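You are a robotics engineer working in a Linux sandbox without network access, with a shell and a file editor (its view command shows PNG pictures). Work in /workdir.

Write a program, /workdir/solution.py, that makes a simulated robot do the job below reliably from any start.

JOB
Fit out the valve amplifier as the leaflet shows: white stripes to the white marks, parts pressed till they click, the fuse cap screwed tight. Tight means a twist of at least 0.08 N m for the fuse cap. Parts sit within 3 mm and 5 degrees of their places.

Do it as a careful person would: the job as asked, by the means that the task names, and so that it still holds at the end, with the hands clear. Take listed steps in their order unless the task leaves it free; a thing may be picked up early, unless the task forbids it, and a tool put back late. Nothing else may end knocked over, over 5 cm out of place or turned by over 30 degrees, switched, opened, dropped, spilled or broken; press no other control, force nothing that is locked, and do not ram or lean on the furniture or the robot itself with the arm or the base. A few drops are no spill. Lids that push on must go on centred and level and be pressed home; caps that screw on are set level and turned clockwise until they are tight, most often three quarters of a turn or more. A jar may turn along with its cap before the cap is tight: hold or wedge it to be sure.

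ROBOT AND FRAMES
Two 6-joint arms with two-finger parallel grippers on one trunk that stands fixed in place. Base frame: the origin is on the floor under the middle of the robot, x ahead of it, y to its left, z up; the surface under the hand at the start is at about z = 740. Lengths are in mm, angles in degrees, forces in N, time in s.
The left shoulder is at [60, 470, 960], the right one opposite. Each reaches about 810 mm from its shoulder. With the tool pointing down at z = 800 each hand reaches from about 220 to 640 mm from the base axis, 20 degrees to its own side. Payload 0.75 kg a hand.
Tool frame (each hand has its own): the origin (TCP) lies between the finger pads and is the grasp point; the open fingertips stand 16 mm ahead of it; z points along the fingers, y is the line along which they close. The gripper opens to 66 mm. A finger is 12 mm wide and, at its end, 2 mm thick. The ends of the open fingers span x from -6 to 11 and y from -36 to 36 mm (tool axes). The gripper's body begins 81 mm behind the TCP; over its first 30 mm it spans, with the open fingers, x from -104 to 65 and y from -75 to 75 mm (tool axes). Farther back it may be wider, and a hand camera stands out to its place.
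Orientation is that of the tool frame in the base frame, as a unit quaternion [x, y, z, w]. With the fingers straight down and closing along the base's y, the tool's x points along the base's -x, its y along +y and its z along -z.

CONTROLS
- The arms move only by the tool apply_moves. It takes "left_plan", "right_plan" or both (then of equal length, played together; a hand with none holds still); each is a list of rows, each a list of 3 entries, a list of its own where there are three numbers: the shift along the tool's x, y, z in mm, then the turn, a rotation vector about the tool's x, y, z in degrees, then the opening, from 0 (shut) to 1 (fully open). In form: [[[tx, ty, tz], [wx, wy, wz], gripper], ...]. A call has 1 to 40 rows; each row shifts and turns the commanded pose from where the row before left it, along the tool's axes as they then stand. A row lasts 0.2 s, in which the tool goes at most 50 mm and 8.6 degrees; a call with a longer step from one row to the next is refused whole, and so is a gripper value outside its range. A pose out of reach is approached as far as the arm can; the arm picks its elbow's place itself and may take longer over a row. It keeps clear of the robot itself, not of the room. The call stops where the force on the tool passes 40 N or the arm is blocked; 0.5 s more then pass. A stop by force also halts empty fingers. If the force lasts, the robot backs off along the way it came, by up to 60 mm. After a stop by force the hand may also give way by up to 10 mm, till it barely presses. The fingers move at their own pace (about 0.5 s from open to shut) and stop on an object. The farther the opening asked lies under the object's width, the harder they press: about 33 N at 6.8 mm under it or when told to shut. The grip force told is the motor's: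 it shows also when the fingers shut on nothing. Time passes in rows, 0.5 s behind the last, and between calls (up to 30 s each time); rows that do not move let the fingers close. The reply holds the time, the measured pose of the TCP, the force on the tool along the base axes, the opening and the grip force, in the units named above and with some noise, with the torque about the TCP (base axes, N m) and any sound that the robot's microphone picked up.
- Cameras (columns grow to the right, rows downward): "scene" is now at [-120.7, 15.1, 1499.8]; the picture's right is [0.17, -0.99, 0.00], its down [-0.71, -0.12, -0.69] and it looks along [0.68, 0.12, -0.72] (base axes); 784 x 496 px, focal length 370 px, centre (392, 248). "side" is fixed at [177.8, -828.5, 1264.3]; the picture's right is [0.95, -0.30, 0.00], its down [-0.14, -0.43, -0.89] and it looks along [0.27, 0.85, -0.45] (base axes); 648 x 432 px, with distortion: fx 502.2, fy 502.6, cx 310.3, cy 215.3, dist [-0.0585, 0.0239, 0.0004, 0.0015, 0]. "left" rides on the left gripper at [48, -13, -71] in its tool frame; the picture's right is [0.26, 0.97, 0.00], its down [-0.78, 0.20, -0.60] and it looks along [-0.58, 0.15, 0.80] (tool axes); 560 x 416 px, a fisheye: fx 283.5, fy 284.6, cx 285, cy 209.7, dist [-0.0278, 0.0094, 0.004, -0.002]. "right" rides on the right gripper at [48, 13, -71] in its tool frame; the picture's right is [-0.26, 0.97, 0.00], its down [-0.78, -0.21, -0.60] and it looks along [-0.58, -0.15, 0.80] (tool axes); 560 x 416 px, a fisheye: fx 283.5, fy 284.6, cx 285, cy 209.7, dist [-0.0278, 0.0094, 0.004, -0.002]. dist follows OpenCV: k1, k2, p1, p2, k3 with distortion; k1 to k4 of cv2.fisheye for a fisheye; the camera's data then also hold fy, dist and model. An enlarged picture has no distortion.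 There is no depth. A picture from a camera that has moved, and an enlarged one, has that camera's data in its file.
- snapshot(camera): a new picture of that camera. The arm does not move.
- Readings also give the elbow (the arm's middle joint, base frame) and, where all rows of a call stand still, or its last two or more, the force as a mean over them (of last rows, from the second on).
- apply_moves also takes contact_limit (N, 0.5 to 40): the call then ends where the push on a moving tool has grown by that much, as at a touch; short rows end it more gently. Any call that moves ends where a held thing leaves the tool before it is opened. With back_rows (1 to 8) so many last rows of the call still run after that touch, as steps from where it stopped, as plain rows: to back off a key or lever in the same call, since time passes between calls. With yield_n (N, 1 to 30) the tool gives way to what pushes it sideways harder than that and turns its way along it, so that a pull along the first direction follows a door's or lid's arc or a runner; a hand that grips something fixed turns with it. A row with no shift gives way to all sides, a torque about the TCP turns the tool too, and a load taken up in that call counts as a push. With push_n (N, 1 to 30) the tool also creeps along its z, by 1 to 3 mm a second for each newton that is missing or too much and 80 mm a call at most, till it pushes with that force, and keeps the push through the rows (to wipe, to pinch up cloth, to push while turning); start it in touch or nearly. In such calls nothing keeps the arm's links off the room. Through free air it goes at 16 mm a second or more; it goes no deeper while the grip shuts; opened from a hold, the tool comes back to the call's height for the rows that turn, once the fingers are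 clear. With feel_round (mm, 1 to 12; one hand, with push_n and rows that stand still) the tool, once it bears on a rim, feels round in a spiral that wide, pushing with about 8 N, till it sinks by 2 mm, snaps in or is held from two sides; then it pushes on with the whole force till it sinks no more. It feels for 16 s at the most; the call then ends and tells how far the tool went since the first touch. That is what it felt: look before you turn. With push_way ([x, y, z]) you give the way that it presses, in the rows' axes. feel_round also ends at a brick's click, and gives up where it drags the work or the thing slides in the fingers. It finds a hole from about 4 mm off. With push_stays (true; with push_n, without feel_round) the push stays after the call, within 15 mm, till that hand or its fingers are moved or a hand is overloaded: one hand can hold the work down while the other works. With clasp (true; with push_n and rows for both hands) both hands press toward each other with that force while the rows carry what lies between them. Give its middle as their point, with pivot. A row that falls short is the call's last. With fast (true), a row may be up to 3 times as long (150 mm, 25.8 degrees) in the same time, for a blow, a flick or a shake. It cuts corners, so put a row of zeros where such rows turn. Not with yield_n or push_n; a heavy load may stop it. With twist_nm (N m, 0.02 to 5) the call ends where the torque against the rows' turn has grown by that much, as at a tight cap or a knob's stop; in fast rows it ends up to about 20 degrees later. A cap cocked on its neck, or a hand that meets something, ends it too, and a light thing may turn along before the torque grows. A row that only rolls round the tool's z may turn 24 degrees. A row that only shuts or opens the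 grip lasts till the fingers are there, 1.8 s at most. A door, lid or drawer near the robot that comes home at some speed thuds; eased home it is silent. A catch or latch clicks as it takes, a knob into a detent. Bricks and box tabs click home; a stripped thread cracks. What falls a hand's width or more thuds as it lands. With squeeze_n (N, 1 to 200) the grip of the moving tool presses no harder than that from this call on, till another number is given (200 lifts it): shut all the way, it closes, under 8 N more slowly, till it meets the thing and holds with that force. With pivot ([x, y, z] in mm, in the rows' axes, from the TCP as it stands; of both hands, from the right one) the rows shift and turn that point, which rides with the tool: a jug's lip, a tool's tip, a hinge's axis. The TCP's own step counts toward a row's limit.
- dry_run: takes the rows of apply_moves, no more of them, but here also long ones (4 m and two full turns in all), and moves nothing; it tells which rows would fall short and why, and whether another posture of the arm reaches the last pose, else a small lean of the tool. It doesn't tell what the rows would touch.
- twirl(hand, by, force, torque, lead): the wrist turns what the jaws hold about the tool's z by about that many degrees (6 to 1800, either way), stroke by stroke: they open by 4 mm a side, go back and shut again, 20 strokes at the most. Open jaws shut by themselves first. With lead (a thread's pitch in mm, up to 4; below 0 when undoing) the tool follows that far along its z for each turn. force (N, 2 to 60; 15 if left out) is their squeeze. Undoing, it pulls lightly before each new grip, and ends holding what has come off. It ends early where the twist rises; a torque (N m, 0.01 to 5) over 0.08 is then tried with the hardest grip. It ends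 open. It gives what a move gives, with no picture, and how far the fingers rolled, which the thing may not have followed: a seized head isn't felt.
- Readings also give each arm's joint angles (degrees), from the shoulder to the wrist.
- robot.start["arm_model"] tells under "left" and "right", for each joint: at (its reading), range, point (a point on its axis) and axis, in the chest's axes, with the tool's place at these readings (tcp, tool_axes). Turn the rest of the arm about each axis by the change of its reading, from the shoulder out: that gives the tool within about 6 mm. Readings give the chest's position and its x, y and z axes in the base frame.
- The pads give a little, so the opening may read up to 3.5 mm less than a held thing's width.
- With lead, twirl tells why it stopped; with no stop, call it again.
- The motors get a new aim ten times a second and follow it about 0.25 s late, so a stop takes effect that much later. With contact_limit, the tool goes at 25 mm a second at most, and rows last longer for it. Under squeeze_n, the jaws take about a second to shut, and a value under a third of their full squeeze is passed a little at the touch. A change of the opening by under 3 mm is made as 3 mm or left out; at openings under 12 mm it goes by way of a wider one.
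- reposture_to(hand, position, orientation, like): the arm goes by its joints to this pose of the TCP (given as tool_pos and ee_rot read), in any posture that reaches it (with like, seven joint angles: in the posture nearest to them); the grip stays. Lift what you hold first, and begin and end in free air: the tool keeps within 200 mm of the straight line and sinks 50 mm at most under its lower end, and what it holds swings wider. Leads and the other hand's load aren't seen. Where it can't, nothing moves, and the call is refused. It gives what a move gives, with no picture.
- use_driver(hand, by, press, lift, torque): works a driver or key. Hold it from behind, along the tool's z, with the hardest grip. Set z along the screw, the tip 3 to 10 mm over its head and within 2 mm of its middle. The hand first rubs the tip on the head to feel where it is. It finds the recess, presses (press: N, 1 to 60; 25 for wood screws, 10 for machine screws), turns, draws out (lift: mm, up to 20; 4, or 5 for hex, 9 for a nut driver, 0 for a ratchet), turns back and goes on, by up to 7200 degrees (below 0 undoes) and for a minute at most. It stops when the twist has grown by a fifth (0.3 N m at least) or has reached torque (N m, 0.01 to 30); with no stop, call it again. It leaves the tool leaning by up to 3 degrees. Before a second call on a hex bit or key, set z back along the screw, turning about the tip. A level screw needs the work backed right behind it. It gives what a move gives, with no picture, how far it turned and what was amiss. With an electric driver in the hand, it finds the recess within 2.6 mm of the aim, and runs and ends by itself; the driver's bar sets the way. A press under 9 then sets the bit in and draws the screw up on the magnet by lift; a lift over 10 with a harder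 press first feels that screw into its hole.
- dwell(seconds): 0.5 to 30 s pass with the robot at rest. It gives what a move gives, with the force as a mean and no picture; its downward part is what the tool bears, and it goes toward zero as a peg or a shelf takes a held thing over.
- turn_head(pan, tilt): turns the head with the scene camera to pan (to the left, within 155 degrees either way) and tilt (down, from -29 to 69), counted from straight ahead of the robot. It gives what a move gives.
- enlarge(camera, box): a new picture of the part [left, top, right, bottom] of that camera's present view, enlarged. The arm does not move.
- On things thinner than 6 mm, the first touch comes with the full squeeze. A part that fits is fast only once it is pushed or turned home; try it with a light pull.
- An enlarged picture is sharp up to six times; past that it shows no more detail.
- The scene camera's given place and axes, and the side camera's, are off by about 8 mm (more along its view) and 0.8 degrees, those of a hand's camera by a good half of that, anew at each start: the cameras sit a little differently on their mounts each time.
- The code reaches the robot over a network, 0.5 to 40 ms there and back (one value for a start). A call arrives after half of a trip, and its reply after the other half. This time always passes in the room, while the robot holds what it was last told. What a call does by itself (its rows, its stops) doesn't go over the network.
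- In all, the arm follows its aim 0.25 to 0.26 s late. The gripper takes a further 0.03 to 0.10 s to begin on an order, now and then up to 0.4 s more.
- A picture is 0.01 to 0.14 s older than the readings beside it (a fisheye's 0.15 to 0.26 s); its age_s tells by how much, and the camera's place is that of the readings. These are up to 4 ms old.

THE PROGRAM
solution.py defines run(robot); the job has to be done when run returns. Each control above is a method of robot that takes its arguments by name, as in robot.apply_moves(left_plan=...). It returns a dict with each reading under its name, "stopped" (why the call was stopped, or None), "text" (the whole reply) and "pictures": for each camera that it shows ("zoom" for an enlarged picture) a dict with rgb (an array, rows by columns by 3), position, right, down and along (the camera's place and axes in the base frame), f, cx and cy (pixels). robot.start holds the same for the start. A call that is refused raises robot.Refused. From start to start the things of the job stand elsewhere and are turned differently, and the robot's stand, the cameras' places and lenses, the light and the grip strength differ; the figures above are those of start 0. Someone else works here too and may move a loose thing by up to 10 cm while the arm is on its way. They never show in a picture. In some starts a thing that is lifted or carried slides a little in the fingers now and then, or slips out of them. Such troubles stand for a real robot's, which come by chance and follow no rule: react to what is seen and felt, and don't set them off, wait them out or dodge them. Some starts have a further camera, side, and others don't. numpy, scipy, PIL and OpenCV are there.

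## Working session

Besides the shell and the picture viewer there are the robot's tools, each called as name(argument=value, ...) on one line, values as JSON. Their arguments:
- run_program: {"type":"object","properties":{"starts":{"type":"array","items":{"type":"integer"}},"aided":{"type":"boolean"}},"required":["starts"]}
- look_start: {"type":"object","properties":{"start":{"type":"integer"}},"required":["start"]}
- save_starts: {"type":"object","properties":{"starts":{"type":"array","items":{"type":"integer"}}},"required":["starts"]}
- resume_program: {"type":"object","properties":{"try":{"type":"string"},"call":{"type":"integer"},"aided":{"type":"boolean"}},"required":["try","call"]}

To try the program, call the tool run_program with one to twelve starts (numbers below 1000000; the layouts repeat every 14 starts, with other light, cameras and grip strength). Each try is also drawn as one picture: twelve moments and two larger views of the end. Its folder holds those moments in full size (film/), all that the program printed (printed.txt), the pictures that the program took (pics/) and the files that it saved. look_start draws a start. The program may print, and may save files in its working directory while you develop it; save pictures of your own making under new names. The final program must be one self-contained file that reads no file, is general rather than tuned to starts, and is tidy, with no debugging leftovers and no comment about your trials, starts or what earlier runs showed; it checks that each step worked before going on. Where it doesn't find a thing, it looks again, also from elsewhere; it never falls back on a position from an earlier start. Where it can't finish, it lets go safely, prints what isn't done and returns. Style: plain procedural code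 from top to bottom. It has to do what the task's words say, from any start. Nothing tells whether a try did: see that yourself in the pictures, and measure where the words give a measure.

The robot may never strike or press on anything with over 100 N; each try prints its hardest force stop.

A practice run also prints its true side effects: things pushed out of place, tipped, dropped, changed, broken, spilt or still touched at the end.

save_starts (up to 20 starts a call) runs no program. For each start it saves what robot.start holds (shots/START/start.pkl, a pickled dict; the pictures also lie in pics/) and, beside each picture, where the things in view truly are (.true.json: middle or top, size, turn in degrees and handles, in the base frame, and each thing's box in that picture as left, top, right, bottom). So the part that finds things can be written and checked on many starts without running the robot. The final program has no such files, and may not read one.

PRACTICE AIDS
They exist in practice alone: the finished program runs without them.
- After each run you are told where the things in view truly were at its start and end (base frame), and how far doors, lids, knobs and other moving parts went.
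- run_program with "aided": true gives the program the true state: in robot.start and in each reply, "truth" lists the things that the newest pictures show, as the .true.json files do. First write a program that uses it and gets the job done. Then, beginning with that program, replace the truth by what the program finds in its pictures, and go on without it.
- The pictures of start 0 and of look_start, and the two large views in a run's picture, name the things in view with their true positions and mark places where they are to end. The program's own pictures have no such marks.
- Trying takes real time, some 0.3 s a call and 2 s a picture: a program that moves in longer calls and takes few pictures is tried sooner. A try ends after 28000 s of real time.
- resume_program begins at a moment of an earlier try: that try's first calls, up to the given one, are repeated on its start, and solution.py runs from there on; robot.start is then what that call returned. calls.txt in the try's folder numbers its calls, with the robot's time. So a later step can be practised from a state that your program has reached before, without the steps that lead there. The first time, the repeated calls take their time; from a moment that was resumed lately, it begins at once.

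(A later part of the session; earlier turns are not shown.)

View /workdir/runs/002_start0/film.png

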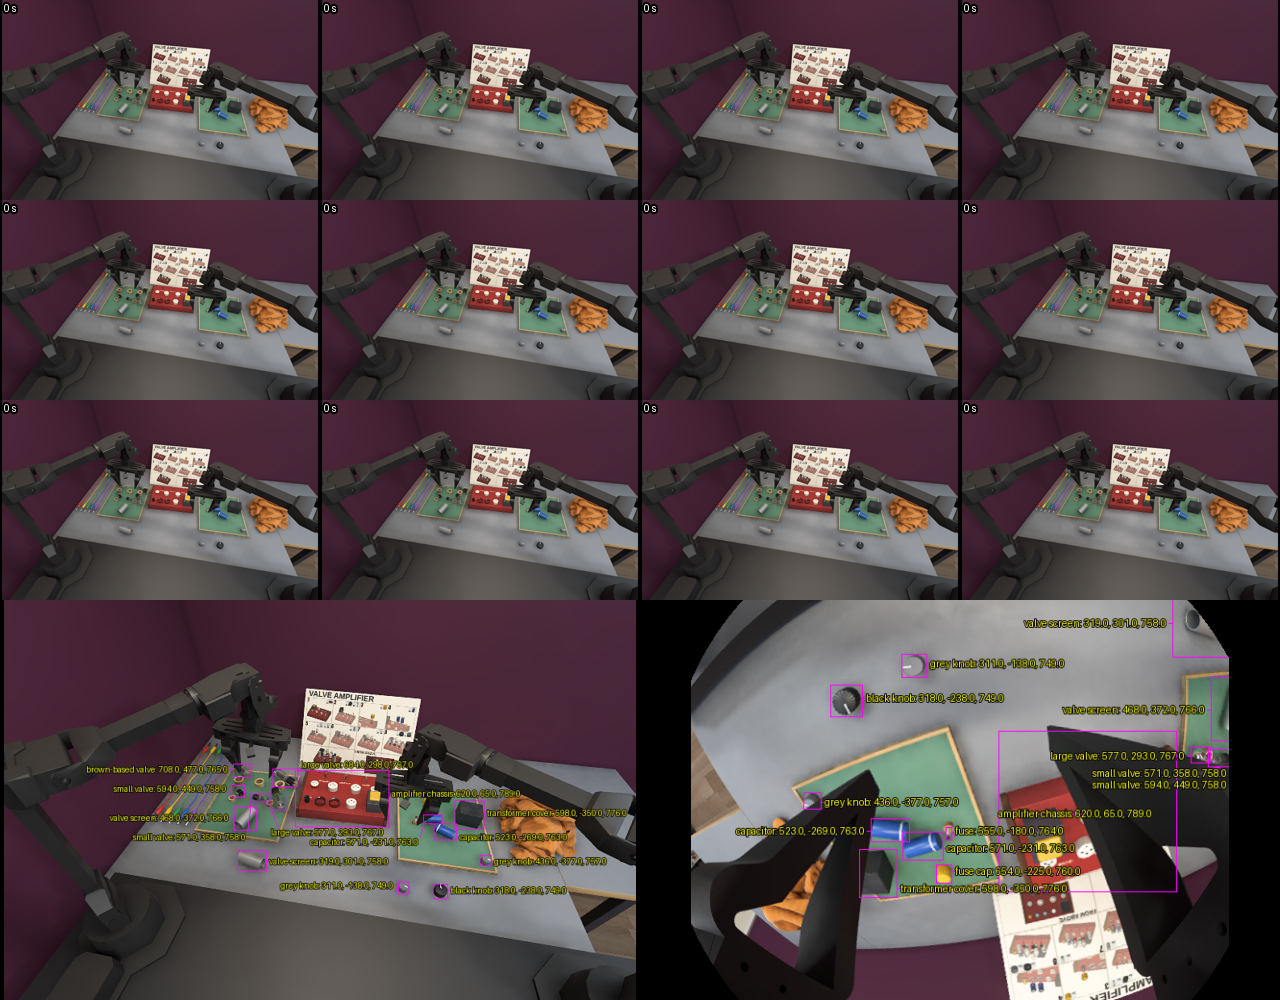

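View /workdir/runs/002_start0/pics/001_zoom.png

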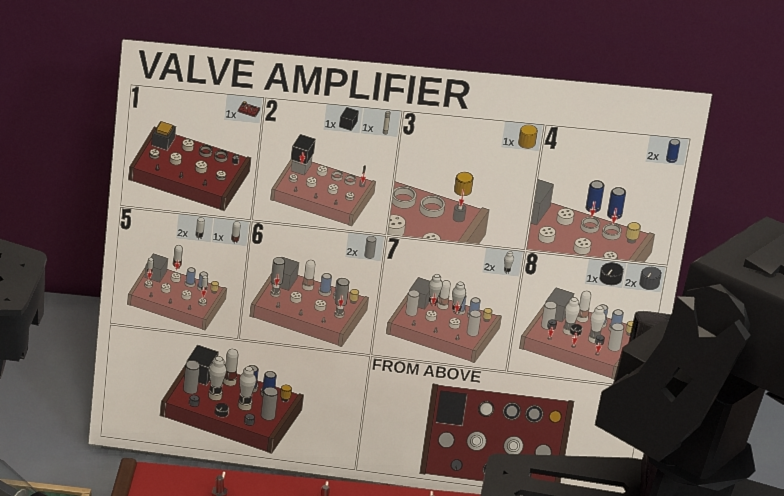

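View /workdir/runs/002_start0/pics/006_zoom.png

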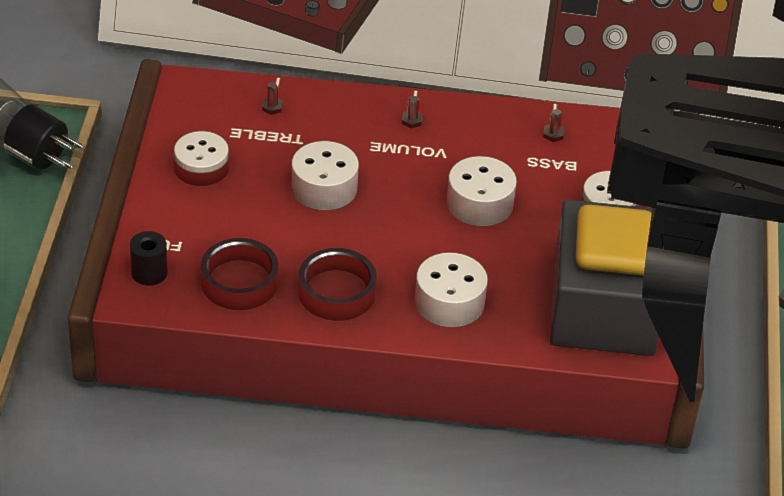

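View /workdir/runs/002_start0/pics/010_zoom.png

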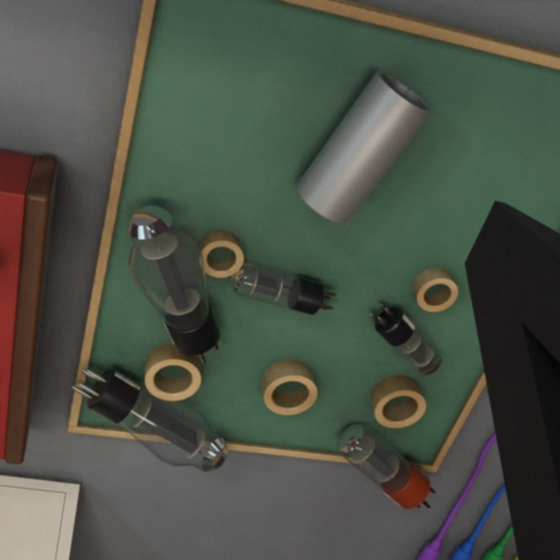

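```bash
cd /workdir; cat > /tmp/summ.py <<'EOF'
import json,glob,pickle
for s in range(14):
    seen={}
    for f in sorted(glob.glob(f'shots/{s}/pics/*.true.json')):
        for t in json.load(open(f))['things']:
            seen[(t['name'],tuple(t['centre']))]=t
    st=pickle.load(open(f'shots/{s}/start.pkl','rb'))
    print('== start',s, list(st['pictures']), st['left_tool_pos'], st['right_tool_pos'], st['chest position'], st['head pan, tilt'])
    for k,t in sorted(seen.items()):
        print('  ',t['name'].ljust(18),t['centre'],t['size'],'yaw',t['yaw'],'tilt',t['tilt'])
EOF
python3 /tmp/summ.py
```

```text
== start 0 ['scene', 'right', 'left', 'side'] [342.8, 239.1, 1087.8] [339.9, -94.5, 1010.8] [0.0, -0.1, 960.0] [9.9, 46.2]
   amplifier chassis  [620.0, 65.0, 789.0] [304.0, 200.0, 98.0] yaw 91.0 tilt 0
   black knob         [318.0, -238.0, 749.0] [34.0, 34.0, 18.0] yaw 93.0 tilt 0
   brown-based valve  [708.0, 477.0, 765.0] [30.0, 30.0, 93.0] yaw 171.0 tilt 97
   capacitor          [523.0, -269.0, 763.0] [30.0, 30.0, 60.0] yaw -98.0 tilt 90
   capacitor          [571.0, -231.0, 763.0] [30.0, 30.0, 60.0] yaw -79.0 tilt 90
   fuse               [555.0, -180.0, 764.0] [6.0, 6.0, 32.0] yaw -90.0 tilt 0
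   fuse cap           [654.0, -225.0, 760.0] [26.0, 26.0, 25.0] yaw -150.0 tilt 0
   grey knob          [311.0, -138.0, 749.0] [25.0, 25.0, 18.0] yaw -17.0 tilt 0
   grey knob          [436.0, -377.0, 757.0] [25.0, 25.0, 18.0] yaw -26.0 tilt 0
   large valve        [577.0, 293.0, 767.0] [42.0, 42.0, 114.0] yaw 38.0 tilt 84
   large valve        [684.0, 298.0, 767.0] [42.0, 42.0, 114.0] yaw -158.0 tilt 84
   small valve        [571.0, 358.0, 758.0] [21.0, 21.0, 66.0] yaw -146.0 tilt 91
   small valve        [594.0, 449.0, 758.0] [21.0, 21.0, 66.0] yaw -35.0 tilt 91
   transformer cover  [598.0, -350.0, 776.0] [58.0, 70.0, 56.0] yaw 171.0 tilt 0
   valve screen       [319.0, 301.0, 758.0] [36.0, 36.0, 76.0] yaw -102.0 tilt 90
   valve screen       [468.0, 372.0, 766.0] [36.0, 36.0, 76.0] yaw -107.0 tilt 90
== start 1 ['scene', 'right', 'left', 'side'] [385.7, 281.1, 1062.3] [343.6, -76.9, 972.9] [0.3, 0.1, 960.0] [6.3, 55.1]
   amplifier chassis  [602.0, 58.0, 789.0] [304.0, 200.0, 98.0] yaw -95.0 tilt 0
   black knob         [508.0, -283.0, 757.0] [34.0, 34.0, 18.0] yaw 77.0 tilt 0
   brown-based valve  [787.0, 455.0, 755.0] [30.0, 30.0, 93.0] yaw 177.0 tilt 91
   capacitor          [602.0, -184.0, 763.0] [30.0, 30.0, 60.0] yaw -39.0 tilt 90
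   capacitor          [676.0, -284.0, 763.0] [30.0, 30.0, 60.0] yaw -106.0 tilt 90
   fuse               [558.0, -207.0, 764.0] [6.0, 6.0, 32.0] yaw -91.0 tilt 0
   fuse cap           [645.0, -382.0, 760.0] [26.0, 26.0, 25.0] yaw -104.0 tilt 0
   grey knob          [426.0, -109.0, 749.0] [25.0, 25.0, 18.0] yaw -131.0 tilt 0
   grey knob          [471.0, -338.0, 757.0] [25.0, 25.0, 18.0] yaw 39.0 tilt 0
   large valve        [532.0, 294.0, 767.0] [42.0, 42.0, 114.0] yaw -9.0 tilt 84
   large valve        [628.0, 436.0, 767.0] [42.0, 42.0, 114.0] yaw -137.0 tilt 85
   small valve        [557.0, 374.0, 758.0] [21.0, 21.0, 66.0] yaw -11.0 tilt 91
   small valve        [759.0, 403.0, 750.0] [21.0, 21.0, 66.0] yaw -116.0 tilt 91
   transformer cover  [554.0, -362.0, 776.0] [58.0, 70.0, 56.0] yaw -91.0 tilt 0
   valve screen       [331.0, 275.0, 758.0] [36.0, 36.0, 76.0] yaw 68.0 tilt 90
   valve screen       [446.0, 413.0, 766.0] [36.0, 36.0, 76.0] yaw 100.0 tilt 90
== start 2 ['scene', 'right', 'left', 'side'] [310.1, 170.2, 1050.1] [337.0, -102.5, 1025.7] [-0.1, 0.1, 960.1] [-9.8, 40.3]
   amplifier chassis  [524.0, 44.0, 789.0] [304.0, 200.0, 98.0] yaw -168.0 tilt 0
   black knob         [496.0, -254.0, 757.0] [34.0, 34.0, 18.0] yaw -153.0 tilt 0
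   brown-based valve  [713.0, 403.0, 765.0] [30.0, 30.0, 93.0] yaw 122.0 tilt 96
   capacitor          [633.0, -242.0, 763.0] [30.0, 30.0, 60.0] yaw 124.0 tilt 90
   capacitor          [680.0, -209.0, 763.0] [30.0, 30.0, 60.0] yaw -175.0 tilt 90
   fuse               [555.0, -180.0, 764.0] [6.0, 6.0, 32.0] yaw -90.0 tilt 0
   fuse cap           [520.0, -337.0, 760.0] [26.0, 26.0, 25.0] yaw 5.0 tilt 0
   grey knob          [281.0, -265.0, 749.0] [25.0, 25.0, 18.0] yaw 11.0 tilt 0
   grey knob          [422.0, -145.0, 757.0] [25.0, 25.0, 18.0] yaw 15.0 tilt 0
   large valve        [568.0, 254.0, 768.0] [42.0, 42.0, 114.0] yaw -27.0 tilt 89
   large valve        [647.0, 421.0, 767.0] [42.0, 42.0, 114.0] yaw -114.0 tilt 84
   small valve        [543.0, 397.0, 758.0] [21.0, 21.0, 66.0] yaw -172.0 tilt 91
   small valve        [685.0, 319.0, 758.0] [21.0, 21.0, 66.0] yaw 158.0 tilt 90
   transformer cover  [609.0, -327.0, 776.0] [58.0, 70.0, 56.0] yaw -83.0 tilt 0
   valve screen       [367.0, 306.0, 758.0] [36.0, 36.0, 76.0] yaw -165.0 tilt 90
   valve screen       [456.0, 365.0, 766.0] [36.0, 36.0, 76.0] yaw -80.0 tilt 90
== start 3 ['scene', 'right', 'left', 'side'] [345.7, 234.9, 1085.2] [348.6, -52.3, 1012.5] [0.0, -0.1, 960.0] [4.8, 57.1]
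   amplifier chassis  [557.0, 57.0, 789.0] [304.0, 200.0, 98.0] yaw -91.0 tilt 0
   black knob         [303.0, -303.0, 749.0] [34.0, 34.0, 18.0] yaw 89.0 tilt 0
   brown-based valve  [645.0, 452.0, 796.0] [30.0, 30.0, 93.0] yaw 150.0 tilt 0
   capacitor          [650.0, -168.0, 763.0] [30.0, 30.0, 60.0] yaw -128.0 tilt 90
   capacitor          [687.0, -227.0, 763.0] [30.0, 30.0, 60.0] yaw 88.0 tilt 90
   fuse               [557.0, -194.0, 764.0] [6.0, 6.0, 32.0] yaw -88.0 tilt 0
   fuse cap           [624.0, -339.0, 760.0] [26.0, 26.0, 25.0] yaw 180.0 tilt 0
   grey knob          [465.0, -388.0, 757.0] [25.0, 25.0, 18.0] yaw -145.0 tilt 0
   grey knob          [491.0, -164.0, 757.0] [25.0, 25.0, 18.0] yaw -149.0 tilt 0
   large valve        [555.0, 368.0, 767.0] [42.0, 42.0, 114.0] yaw -55.0 tilt 84
   large valve        [615.0, 282.0, 768.0] [42.0, 42.0, 114.0] yaw 19.0 tilt 88
   small valve        [537.0, 223.0, 750.0] [21.0, 21.0, 66.0] yaw -85.0 tilt 90
   small valve        [695.0, 221.0, 756.0] [21.0, 21.0, 66.0] yaw -133.0 tilt 75
   transformer cover  [562.0, -348.0, 776.0] [58.0, 70.0, 56.0] yaw -88.0 tilt 0
   valve screen       [429.0, 379.0, 765.0] [36.0, 36.0, 76.0] yaw -146.0 tilt 90
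   valve screen       [441.0, 441.0, 766.0] [36.0, 36.0, 76.0] yaw 52.0 tilt 90
== start 4 ['scene', 'right', 'left', 'side'] [319.2, 150.7, 1018.6] [340.1, -89.9, 973.4] [-0.0, 0.1, 960.1] [11.1, 45.9]
   amplifier chassis  [576.0, 23.0, 789.0] [304.0, 200.0, 98.0] yaw 175.0 tilt 0
   black knob         [469.0, -292.0, 757.0] [34.0, 34.0, 18.0] yaw 149.0 tilt 0
   brown-based valve  [579.0, 148.0, 755.0] [30.0, 30.0, 93.0] yaw -113.0 tilt 91
   capacitor          [656.0, -195.0, 763.0] [30.0, 30.0, 60.0] yaw -131.0 tilt 90
   capacitor          [700.0, -320.0, 763.0] [30.0, 30.0, 60.0] yaw -179.0 tilt 90
   fuse               [555.0, -180.0, 764.0] [6.0, 6.0, 32.0] yaw -90.0 tilt 0
   fuse cap           [627.0, -335.0, 760.0] [26.0, 26.0, 25.0] yaw 68.0 tilt 0
   grey knob          [314.0, -237.0, 749.0] [25.0, 25.0, 18.0] yaw 107.0 tilt 0
   grey knob          [428.0, -182.0, 757.0] [25.0, 25.0, 18.0] yaw 54.0 tilt 0
   large valve        [528.0, 251.0, 768.0] [42.0, 42.0, 114.0] yaw -61.0 tilt 88
   large valve        [709.0, 436.0, 767.0] [42.0, 42.0, 114.0] yaw -4.0 tilt 85
   small valve        [584.0, 459.0, 758.0] [21.0, 21.0, 66.0] yaw 29.0 tilt 91
   small valve        [602.0, 383.0, 758.0] [21.0, 21.0, 66.0] yaw 31.0 tilt 91
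   transformer cover  [553.0, -358.0, 776.0] [58.0, 70.0, 56.0] yaw -111.0 tilt 0
   valve screen       [453.0, 452.0, 766.0] [36.0, 36.0, 76.0] yaw 2.0 tilt 90
   valve screen       [467.0, 320.0, 786.0] [36.0, 36.0, 76.0] yaw -89.0 tilt 0
== start 5 ['scene', 'right', 'left', 'side'] [331.3, 256.0, 1074.6] [349.3, -45.0, 972.7] [0.0, -0.0, 960.0] [-8.9, 45.0]
   amplifier chassis  [535.0, 50.0, 789.0] [304.0, 200.0, 98.0] yaw -153.0 tilt 0
   black knob         [480.0, -291.0, 757.0] [34.0, 34.0, 18.0] yaw -37.0 tilt 0
   brown-based valve  [646.0, 433.0, 762.0] [30.0, 30.0, 93.0] yaw -98.0 tilt 91
   capacitor          [605.0, -231.0, 763.0] [30.0, 30.0, 60.0] yaw -144.0 tilt 90
   capacitor          [665.0, -381.0, 763.0] [30.0, 30.0, 60.0] yaw 155.0 tilt 90
   fuse               [555.0, -180.0, 764.0] [6.0, 6.0, 32.0] yaw -90.0 tilt 0
   fuse cap           [612.0, -166.0, 760.0] [26.0, 26.0, 25.0] yaw -44.0 tilt 0
   grey knob          [377.0, -173.0, 749.0] [25.0, 25.0, 18.0] yaw 120.0 tilt 0
   grey knob          [483.0, -358.0, 757.0] [25.0, 25.0, 18.0] yaw -125.0 tilt 0
   large valve        [589.0, 402.0, 767.0] [42.0, 42.0, 114.0] yaw 37.0 tilt 85
   large valve        [700.0, 305.0, 767.0] [42.0, 42.0, 114.0] yaw -163.0 tilt 84
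   small valve        [543.0, 295.0, 758.0] [21.0, 21.0, 66.0] yaw -110.0 tilt 90
   small valve        [770.0, 436.0, 750.0] [21.0, 21.0, 66.0] yaw 142.0 tilt 91
   transformer cover  [555.0, -335.0, 776.0] [58.0, 70.0, 56.0] yaw -90.0 tilt 0
   valve screen       [336.0, 280.0, 758.0] [36.0, 36.0, 76.0] yaw 42.0 tilt 90
   valve screen       [454.0, 387.0, 766.0] [36.0, 36.0, 76.0] yaw -65.0 tilt 90
== start 6 ['scene', 'right', 'left', 'side'] [390.3, 290.3, 994.0] [352.2, -15.0, 970.9] [0.1, 0.1, 959.8] [-3.9, 44.2]
   amplifier chassis  [550.0, 60.0, 789.0] [304.0, 200.0, 98.0] yaw -90.0 tilt 0
   black knob         [376.0, -345.0, 749.0] [34.0, 34.0, 18.0] yaw -81.0 tilt 0
   brown-based valve  [675.0, 366.0, 762.0] [30.0, 30.0, 93.0] yaw 143.0 tilt 91
   capacitor          [677.0, -208.0, 763.0] [30.0, 30.0, 60.0] yaw 73.0 tilt 90
   capacitor          [691.0, -312.0, 763.0] [30.0, 30.0, 60.0] yaw 147.0 tilt 90
   fuse               [567.0, -171.0, 764.0] [6.0, 6.0, 32.0] yaw -89.0 tilt 0
   fuse cap           [616.0, -165.0, 760.0] [26.0, 26.0, 25.0] yaw 57.0 tilt 0
   grey knob          [334.0, -69.0, 749.0] [25.0, 25.0, 18.0] yaw 38.0 tilt 0
   grey knob          [457.0, -345.0, 757.0] [25.0, 25.0, 18.0] yaw 164.0 tilt 0
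   large valve        [528.0, 446.0, 767.0] [42.0, 42.0, 114.0] yaw 42.0 tilt 84
   large valve        [685.0, 267.0, 768.0] [42.0, 42.0, 114.0] yaw -179.0 tilt 88
   small valve        [557.0, 252.0, 762.0] [21.0, 21.0, 66.0] yaw -140.0 tilt 90
   small valve        [624.0, 416.0, 758.0] [21.0, 21.0, 66.0] yaw 175.0 tilt 91
   transformer cover  [572.0, -292.0, 776.0] [58.0, 70.0, 56.0] yaw -137.0 tilt 0
   valve screen       [353.0, 465.0, 758.0] [36.0, 36.0, 76.0] yaw 80.0 tilt 90
   valve screen       [452.0, 365.0, 766.0] [36.0, 36.0, 76.0] yaw 39.0 tilt 90
== start 7 ['scene', 'right', 'left', 'side'] [305.9, 177.7, 1101.1] [336.4, -103.2, 1041.8] [0.0, -0.2, 959.9] [-0.7, 45.4]
   amplifier chassis  [547.0, 84.0, 789.0] [304.0, 200.0, 98.0] yaw 178.0 tilt 0
   black knob         [469.0, -307.0, 757.0] [34.0, 34.0, 18.0] yaw 124.0 tilt 0
   brown-based valve  [713.0, 437.0, 766.0] [30.0, 30.0, 93.0] yaw -83.0 tilt 96
   capacitor          [642.0, -367.0, 763.0] [30.0, 30.0, 60.0] yaw 98.0 tilt 90
   capacitor          [687.0, -307.0, 763.0] [30.0, 30.0, 60.0] yaw 123.0 tilt 90
   fuse               [531.0, -198.0, 764.0] [6.0, 6.0, 32.0] yaw -81.0 tilt 0
   fuse cap           [550.0, -356.0, 760.0] [26.0, 26.0, 25.0] yaw -154.0 tilt 0
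   grey knob          [392.0, -83.0, 749.0] [25.0, 25.0, 18.0] yaw 66.0 tilt 0
   grey knob          [462.0, -411.0, 757.0] [25.0, 25.0, 18.0] yaw -35.0 tilt 0
   large valve        [520.0, 263.0, 771.0] [42.0, 42.0, 114.0] yaw 140.0 tilt 88
   large valve        [613.0, 470.0, 767.0] [42.0, 42.0, 114.0] yaw 141.0 tilt 84
   small valve        [568.0, 341.0, 758.0] [21.0, 21.0, 66.0] yaw 83.0 tilt 91
   small valve        [668.0, 331.0, 758.0] [21.0, 21.0, 66.0] yaw -144.0 tilt 91
   transformer cover  [641.0, -214.0, 776.0] [58.0, 70.0, 56.0] yaw -150.0 tilt 0
   valve screen       [319.0, 233.0, 758.0] [36.0, 36.0, 76.0] yaw -95.0 tilt 90
   valve screen       [485.0, 374.0, 766.0] [36.0, 36.0, 76.0] yaw -17.0 tilt 90
== start 8 ['scene', 'right', 'left', 'side'] [316.0, 158.1, 1057.5] [347.2, -59.7, 1015.7] [-0.0, 0.0, 960.0] [-1.2, 55.4]
   amplifier chassis  [554.0, 2.0, 789.0] [304.0, 200.0, 98.0] yaw -92.0 tilt 0
   black knob         [463.0, -303.0, 757.0] [34.0, 34.0, 18.0] yaw -67.0 tilt 0
   brown-based valve  [583.0, 318.0, 763.0] [30.0, 30.0, 93.0] yaw -138.0 tilt 91
   capacitor          [530.0, -413.0, 763.0] [30.0, 30.0, 60.0] yaw -141.0 tilt 90
   capacitor          [699.0, -253.0, 763.0] [30.0, 30.0, 60.0] yaw -65.0 tilt 90
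   fuse               [571.0, -241.0, 764.0] [6.0, 6.0, 32.0] yaw -93.0 tilt 0
   fuse cap           [538.0, -308.0, 760.0] [26.0, 26.0, 25.0] yaw -87.0 tilt 0
   grey knob          [338.0, -143.0, 749.0] [25.0, 25.0, 18.0] yaw 88.0 tilt 0
   grey knob          [356.0, -362.0, 749.0] [25.0, 25.0, 18.0] yaw 101.0 tilt 0
   large valve        [685.0, 419.0, 767.0] [42.0, 42.0, 114.0] yaw -173.0 tilt 85
   large valve        [704.0, 244.0, 768.0] [42.0, 42.0, 114.0] yaw 89.0 tilt 88
   small valve        [523.0, 264.0, 758.0] [21.0, 21.0, 66.0] yaw 150.0 tilt 91
   small valve        [532.0, 308.0, 758.0] [21.0, 21.0, 66.0] yaw 120.0 tilt 91
   transformer cover  [635.0, -258.0, 776.0] [58.0, 70.0, 56.0] yaw 0.0 tilt 0
   valve screen       [327.0, 277.0, 758.0] [36.0, 36.0, 76.0] yaw -107.0 tilt 90
   valve screen       [354.0, 454.0, 758.0] [36.0, 36.0, 76.0] yaw 78.0 tilt 90
== start 9 ['scene', 'right', 'left', 'side'] [411.5, 308.6, 1056.3] [281.9, -60.7, 1041.8] [-0.0, 0.0, 960.0] [16.8, 53.6]
   amplifier chassis  [549.0, 43.0, 789.0] [304.0, 200.0, 98.0] yaw 170.0 tilt 0
   black knob         [470.0, -248.0, 757.0] [34.0, 34.0, 18.0] yaw 76.0 tilt 0
   brown-based valve  [556.0, 357.0, 763.0] [30.0, 30.0, 93.0] yaw 75.0 tilt 91
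   capacitor          [660.0, -164.0, 763.0] [30.0, 30.0, 60.0] yaw -96.0 tilt 90
   capacitor          [708.0, -350.0, 763.0] [30.0, 30.0, 60.0] yaw -173.0 tilt 90
   fuse               [556.0, -175.0, 764.0] [6.0, 6.0, 32.0] yaw -87.0 tilt 0
   fuse cap           [576.0, -215.0, 760.0] [26.0, 26.0, 25.0] yaw -150.0 tilt 0
   grey knob          [357.0, -284.0, 749.0] [25.0, 25.0, 18.0] yaw 59.0 tilt 0
   grey knob          [463.0, -144.0, 757.0] [25.0, 25.0, 18.0] yaw 161.0 tilt 0
   large valve        [574.0, 292.0, 767.0] [42.0, 42.0, 114.0] yaw 95.0 tilt 85
   large valve        [708.0, 431.0, 773.0] [42.0, 42.0, 114.0] yaw 63.0 tilt 91
   small valve        [530.0, 437.0, 758.0] [21.0, 21.0, 66.0] yaw -121.0 tilt 91
   small valve        [599.0, 392.0, 758.0] [21.0, 21.0, 66.0] yaw -173.0 tilt 91
   transformer cover  [530.0, -337.0, 776.0] [58.0, 70.0, 56.0] yaw -34.0 tilt 0
   valve screen       [290.0, 249.0, 758.0] [36.0, 36.0, 76.0] yaw 94.0 tilt 90
   valve screen       [297.0, 428.0, 758.0] [36.0, 36.0, 76.0] yaw 105.0 tilt 90
== start 10 ['scene', 'right', 'left', 'side'] [389.7, 358.3, 1014.8] [343.8, -77.1, 1015.5] [0.1, 0.1, 960.2] [-9.2, 57.3]
   amplifier chassis  [528.0, 93.0, 789.0] [304.0, 200.0, 98.0] yaw -2.0 tilt 0
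   black knob         [450.0, -304.0, 757.0] [34.0, 34.0, 18.0] yaw 36.0 tilt 0
   brown-based valve  [585.0, 255.0, 766.0] [30.0, 30.0, 93.0] yaw -129.0 tilt 90
   capacitor          [614.0, -179.0, 763.0] [30.0, 30.0, 60.0] yaw -91.0 tilt 90
   capacitor          [672.0, -343.0, 763.0] [30.0, 30.0, 60.0] yaw -168.0 tilt 90
   fuse               [560.0, -168.0, 764.0] [6.0, 6.0, 32.0] yaw -89.0 tilt 0
   fuse cap           [641.0, -240.0, 760.0] [26.0, 26.0, 25.0] yaw 169.0 tilt 0
   grey knob          [345.0, -365.0, 749.0] [25.0, 25.0, 18.0] yaw -108.0 tilt 0
   grey knob          [507.0, -192.0, 757.0] [25.0, 25.0, 18.0] yaw 41.0 tilt 0
   large valve        [549.0, 415.0, 767.0] [42.0, 42.0, 114.0] yaw -104.0 tilt 85
   large valve        [745.0, 379.0, 764.0] [42.0, 42.0, 114.0] yaw -67.0 tilt 98
   small valve        [545.0, 369.0, 758.0] [21.0, 21.0, 66.0] yaw -54.0 tilt 91
   small valve        [719.0, 322.0, 762.0] [21.0, 21.0, 66.0] yaw -82.0 tilt 90
   transformer cover  [599.0, -306.0, 776.0] [58.0, 70.0, 56.0] yaw 87.0 tilt 0
   valve screen       [339.0, 278.0, 758.0] [36.0, 36.0, 76.0] yaw -63.0 tilt 90
   valve screen       [354.0, 383.0, 758.0] [36.0, 36.0, 76.0] yaw 114.0 tilt 90
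== start 11 ['scene', 'right', 'left', 'side'] [291.6, 200.2, 1100.4] [345.4, -69.6, 1004.4] [-0.0, 0.1, 959.9] [0.3, 49.5]
   amplifier chassis  [553.0, 47.0, 789.0] [304.0, 200.0, 98.0] yaw -88.0 tilt 0
   black knob         [465.0, -261.0, 757.0] [34.0, 34.0, 18.0] yaw -113.0 tilt 0
   brown-based valve  [599.0, 328.0, 763.0] [30.0, 30.0, 93.0] yaw 152.0 tilt 91
   capacitor          [659.0, -264.0, 763.0] [30.0, 30.0, 60.0] yaw 122.0 tilt 90
   capacitor          [674.0, -356.0, 763.0] [30.0, 30.0, 60.0] yaw -174.0 tilt 90
   fuse               [570.0, -187.0, 764.0] [6.0, 6.0, 32.0] yaw -93.0 tilt 0
   fuse cap           [583.0, -153.0, 760.0] [26.0, 26.0, 25.0] yaw -83.0 tilt 0
   grey knob          [327.0, -264.0, 749.0] [25.0, 25.0, 18.0] yaw 101.0 tilt 0
   grey knob          [363.0, -106.0, 749.0] [25.0, 25.0, 18.0] yaw -82.0 tilt 0
   large valve        [585.0, 456.0, 767.0] [42.0, 42.0, 114.0] yaw 121.0 tilt 84
   large valve        [702.0, 277.0, 768.0] [42.0, 42.0, 114.0] yaw 33.0 tilt 87
   small valve        [553.0, 341.0, 758.0] [21.0, 21.0, 66.0] yaw 94.0 tilt 91
   small valve        [751.0, 375.0, 750.0] [21.0, 21.0, 66.0] yaw 47.0 tilt 91
   transformer cover  [542.0, -353.0, 776.0] [58.0, 70.0, 56.0] yaw -151.0 tilt 0
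   valve screen       [307.0, 222.0, 758.0] [36.0, 36.0, 76.0] yaw 162.0 tilt 90
   valve screen       [366.0, 334.0, 758.0] [36.0, 36.0, 76.0] yaw 93.0 tilt 90
== start 12 ['scene', 'right', 'left', 'side'] [334.2, 251.1, 1062.5] [337.0, -100.1, 972.6] [-0.1, 0.1, 960.2] [13.2, 50.2]
   amplifier chassis  [545.0, 50.0, 789.0] [304.0, 200.0, 98.0] yaw -89.0 tilt 0
   black knob         [452.0, -289.0, 757.0] [34.0, 34.0, 18.0] yaw -94.0 tilt 0
   brown-based valve  [602.0, 345.0, 763.0] [30.0, 30.0, 93.0] yaw -166.0 tilt 92
   capacitor          [623.0, -190.0, 763.0] [30.0, 30.0, 60.0] yaw 117.0 tilt 90
   capacitor          [703.0, -195.0, 763.0] [30.0, 30.0, 60.0] yaw 152.0 tilt 90
   fuse               [570.0, -175.0, 764.0] [6.0, 6.0, 32.0] yaw -90.0 tilt 0
   fuse cap           [625.0, -299.0, 760.0] [26.0, 26.0, 25.0] yaw -14.0 tilt 0
   grey knob          [311.0, -122.0, 749.0] [25.0, 25.0, 18.0] yaw 67.0 tilt 0
   grey knob          [460.0, -371.0, 757.0] [25.0, 25.0, 18.0] yaw 129.0 tilt 0
   large valve        [522.0, 281.0, 768.0] [42.0, 42.0, 114.0] yaw -152.0 tilt 89
   large valve        [707.0, 365.0, 768.0] [42.0, 42.0, 114.0] yaw 81.0 tilt 88
   small valve        [566.0, 336.0, 758.0] [21.0, 21.0, 66.0] yaw -133.0 tilt 91
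   small valve        [643.0, 223.0, 750.0] [21.0, 21.0, 66.0] yaw -88.0 tilt 91
   transformer cover  [574.0, -361.0, 776.0] [58.0, 70.0, 56.0] yaw -87.0 tilt 0
   valve screen       [448.0, 445.0, 765.0] [36.0, 36.0, 76.0] yaw 48.0 tilt 90
   valve screen       [450.0, 496.0, 765.0] [36.0, 36.0, 76.0] yaw -104.0 tilt 90
== start 13 ['scene', 'right', 'left', 'side'] [364.1, 274.5, 1035.9] [348.7, -50.8, 1031.8] [0.2, 0.1, 960.0] [12.2, 58.0]
   amplifier chassis  [541.0, 63.0, 789.0] [304.0, 200.0, 98.0] yaw 169.0 tilt 0
   black knob         [459.0, -329.0, 757.0] [34.0, 34.0, 18.0] yaw 129.0 tilt 0
   brown-based valve  [588.0, 392.0, 762.0] [30.0, 30.0, 93.0] yaw -145.0 tilt 91
   capacitor          [598.0, -251.0, 763.0] [30.0, 30.0, 60.0] yaw -107.0 tilt 90
   capacitor          [611.0, -176.0, 763.0] [30.0, 30.0, 60.0] yaw -46.0 tilt 90
   fuse               [567.0, -198.0, 764.0] [6.0, 6.0, 32.0] yaw -92.0 tilt 0
   fuse cap           [544.0, -266.0, 760.0] [26.0, 26.0, 25.0] yaw 131.0 tilt 0
   grey knob          [348.0, -330.0, 749.0] [25.0, 25.0, 18.0] yaw 166.0 tilt 0
   grey knob          [367.0, -223.0, 749.0] [25.0, 25.0, 18.0] yaw -87.0 tilt 0
   large valve        [535.0, 383.0, 767.0] [42.0, 42.0, 114.0] yaw -5.0 tilt 84
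   large valve        [579.0, 512.0, 768.0] [42.0, 42.0, 114.0] yaw 64.0 tilt 88
   small valve        [686.0, 171.0, 750.0] [21.0, 21.0, 66.0] yaw -89.0 tilt 91
   small valve        [731.0, 294.0, 750.0] [21.0, 21.0, 66.0] yaw -178.0 tilt 91
   transformer cover  [559.0, -380.0, 776.0] [58.0, 70.0, 56.0] yaw -87.0 tilt 0
   valve screen       [349.0, 424.0, 758.0] [36.0, 36.0, 76.0] yaw -51.0 tilt 90
   valve screen       [460.0, 408.0, 766.0] [36.0, 36.0, 76.0] yaw -40.0 tilt 90
```

```bash
cd /workdir; mkdir -p view; python3 -c "
from PIL import Image
for k in range(2):
    W=Image.new('RGB',(2*784,4*400))
    for i in range(7):
        s=k*7+i
        im=Image.open(f'shots/{s}/pics/000_scene.png').crop((130,90,700,400)).resize((784,400))
        W.paste(im,((i%2)*784,(i//2)*400))
    W.save(f'view/all{k}.png')
"
```

```text
(no output)
```

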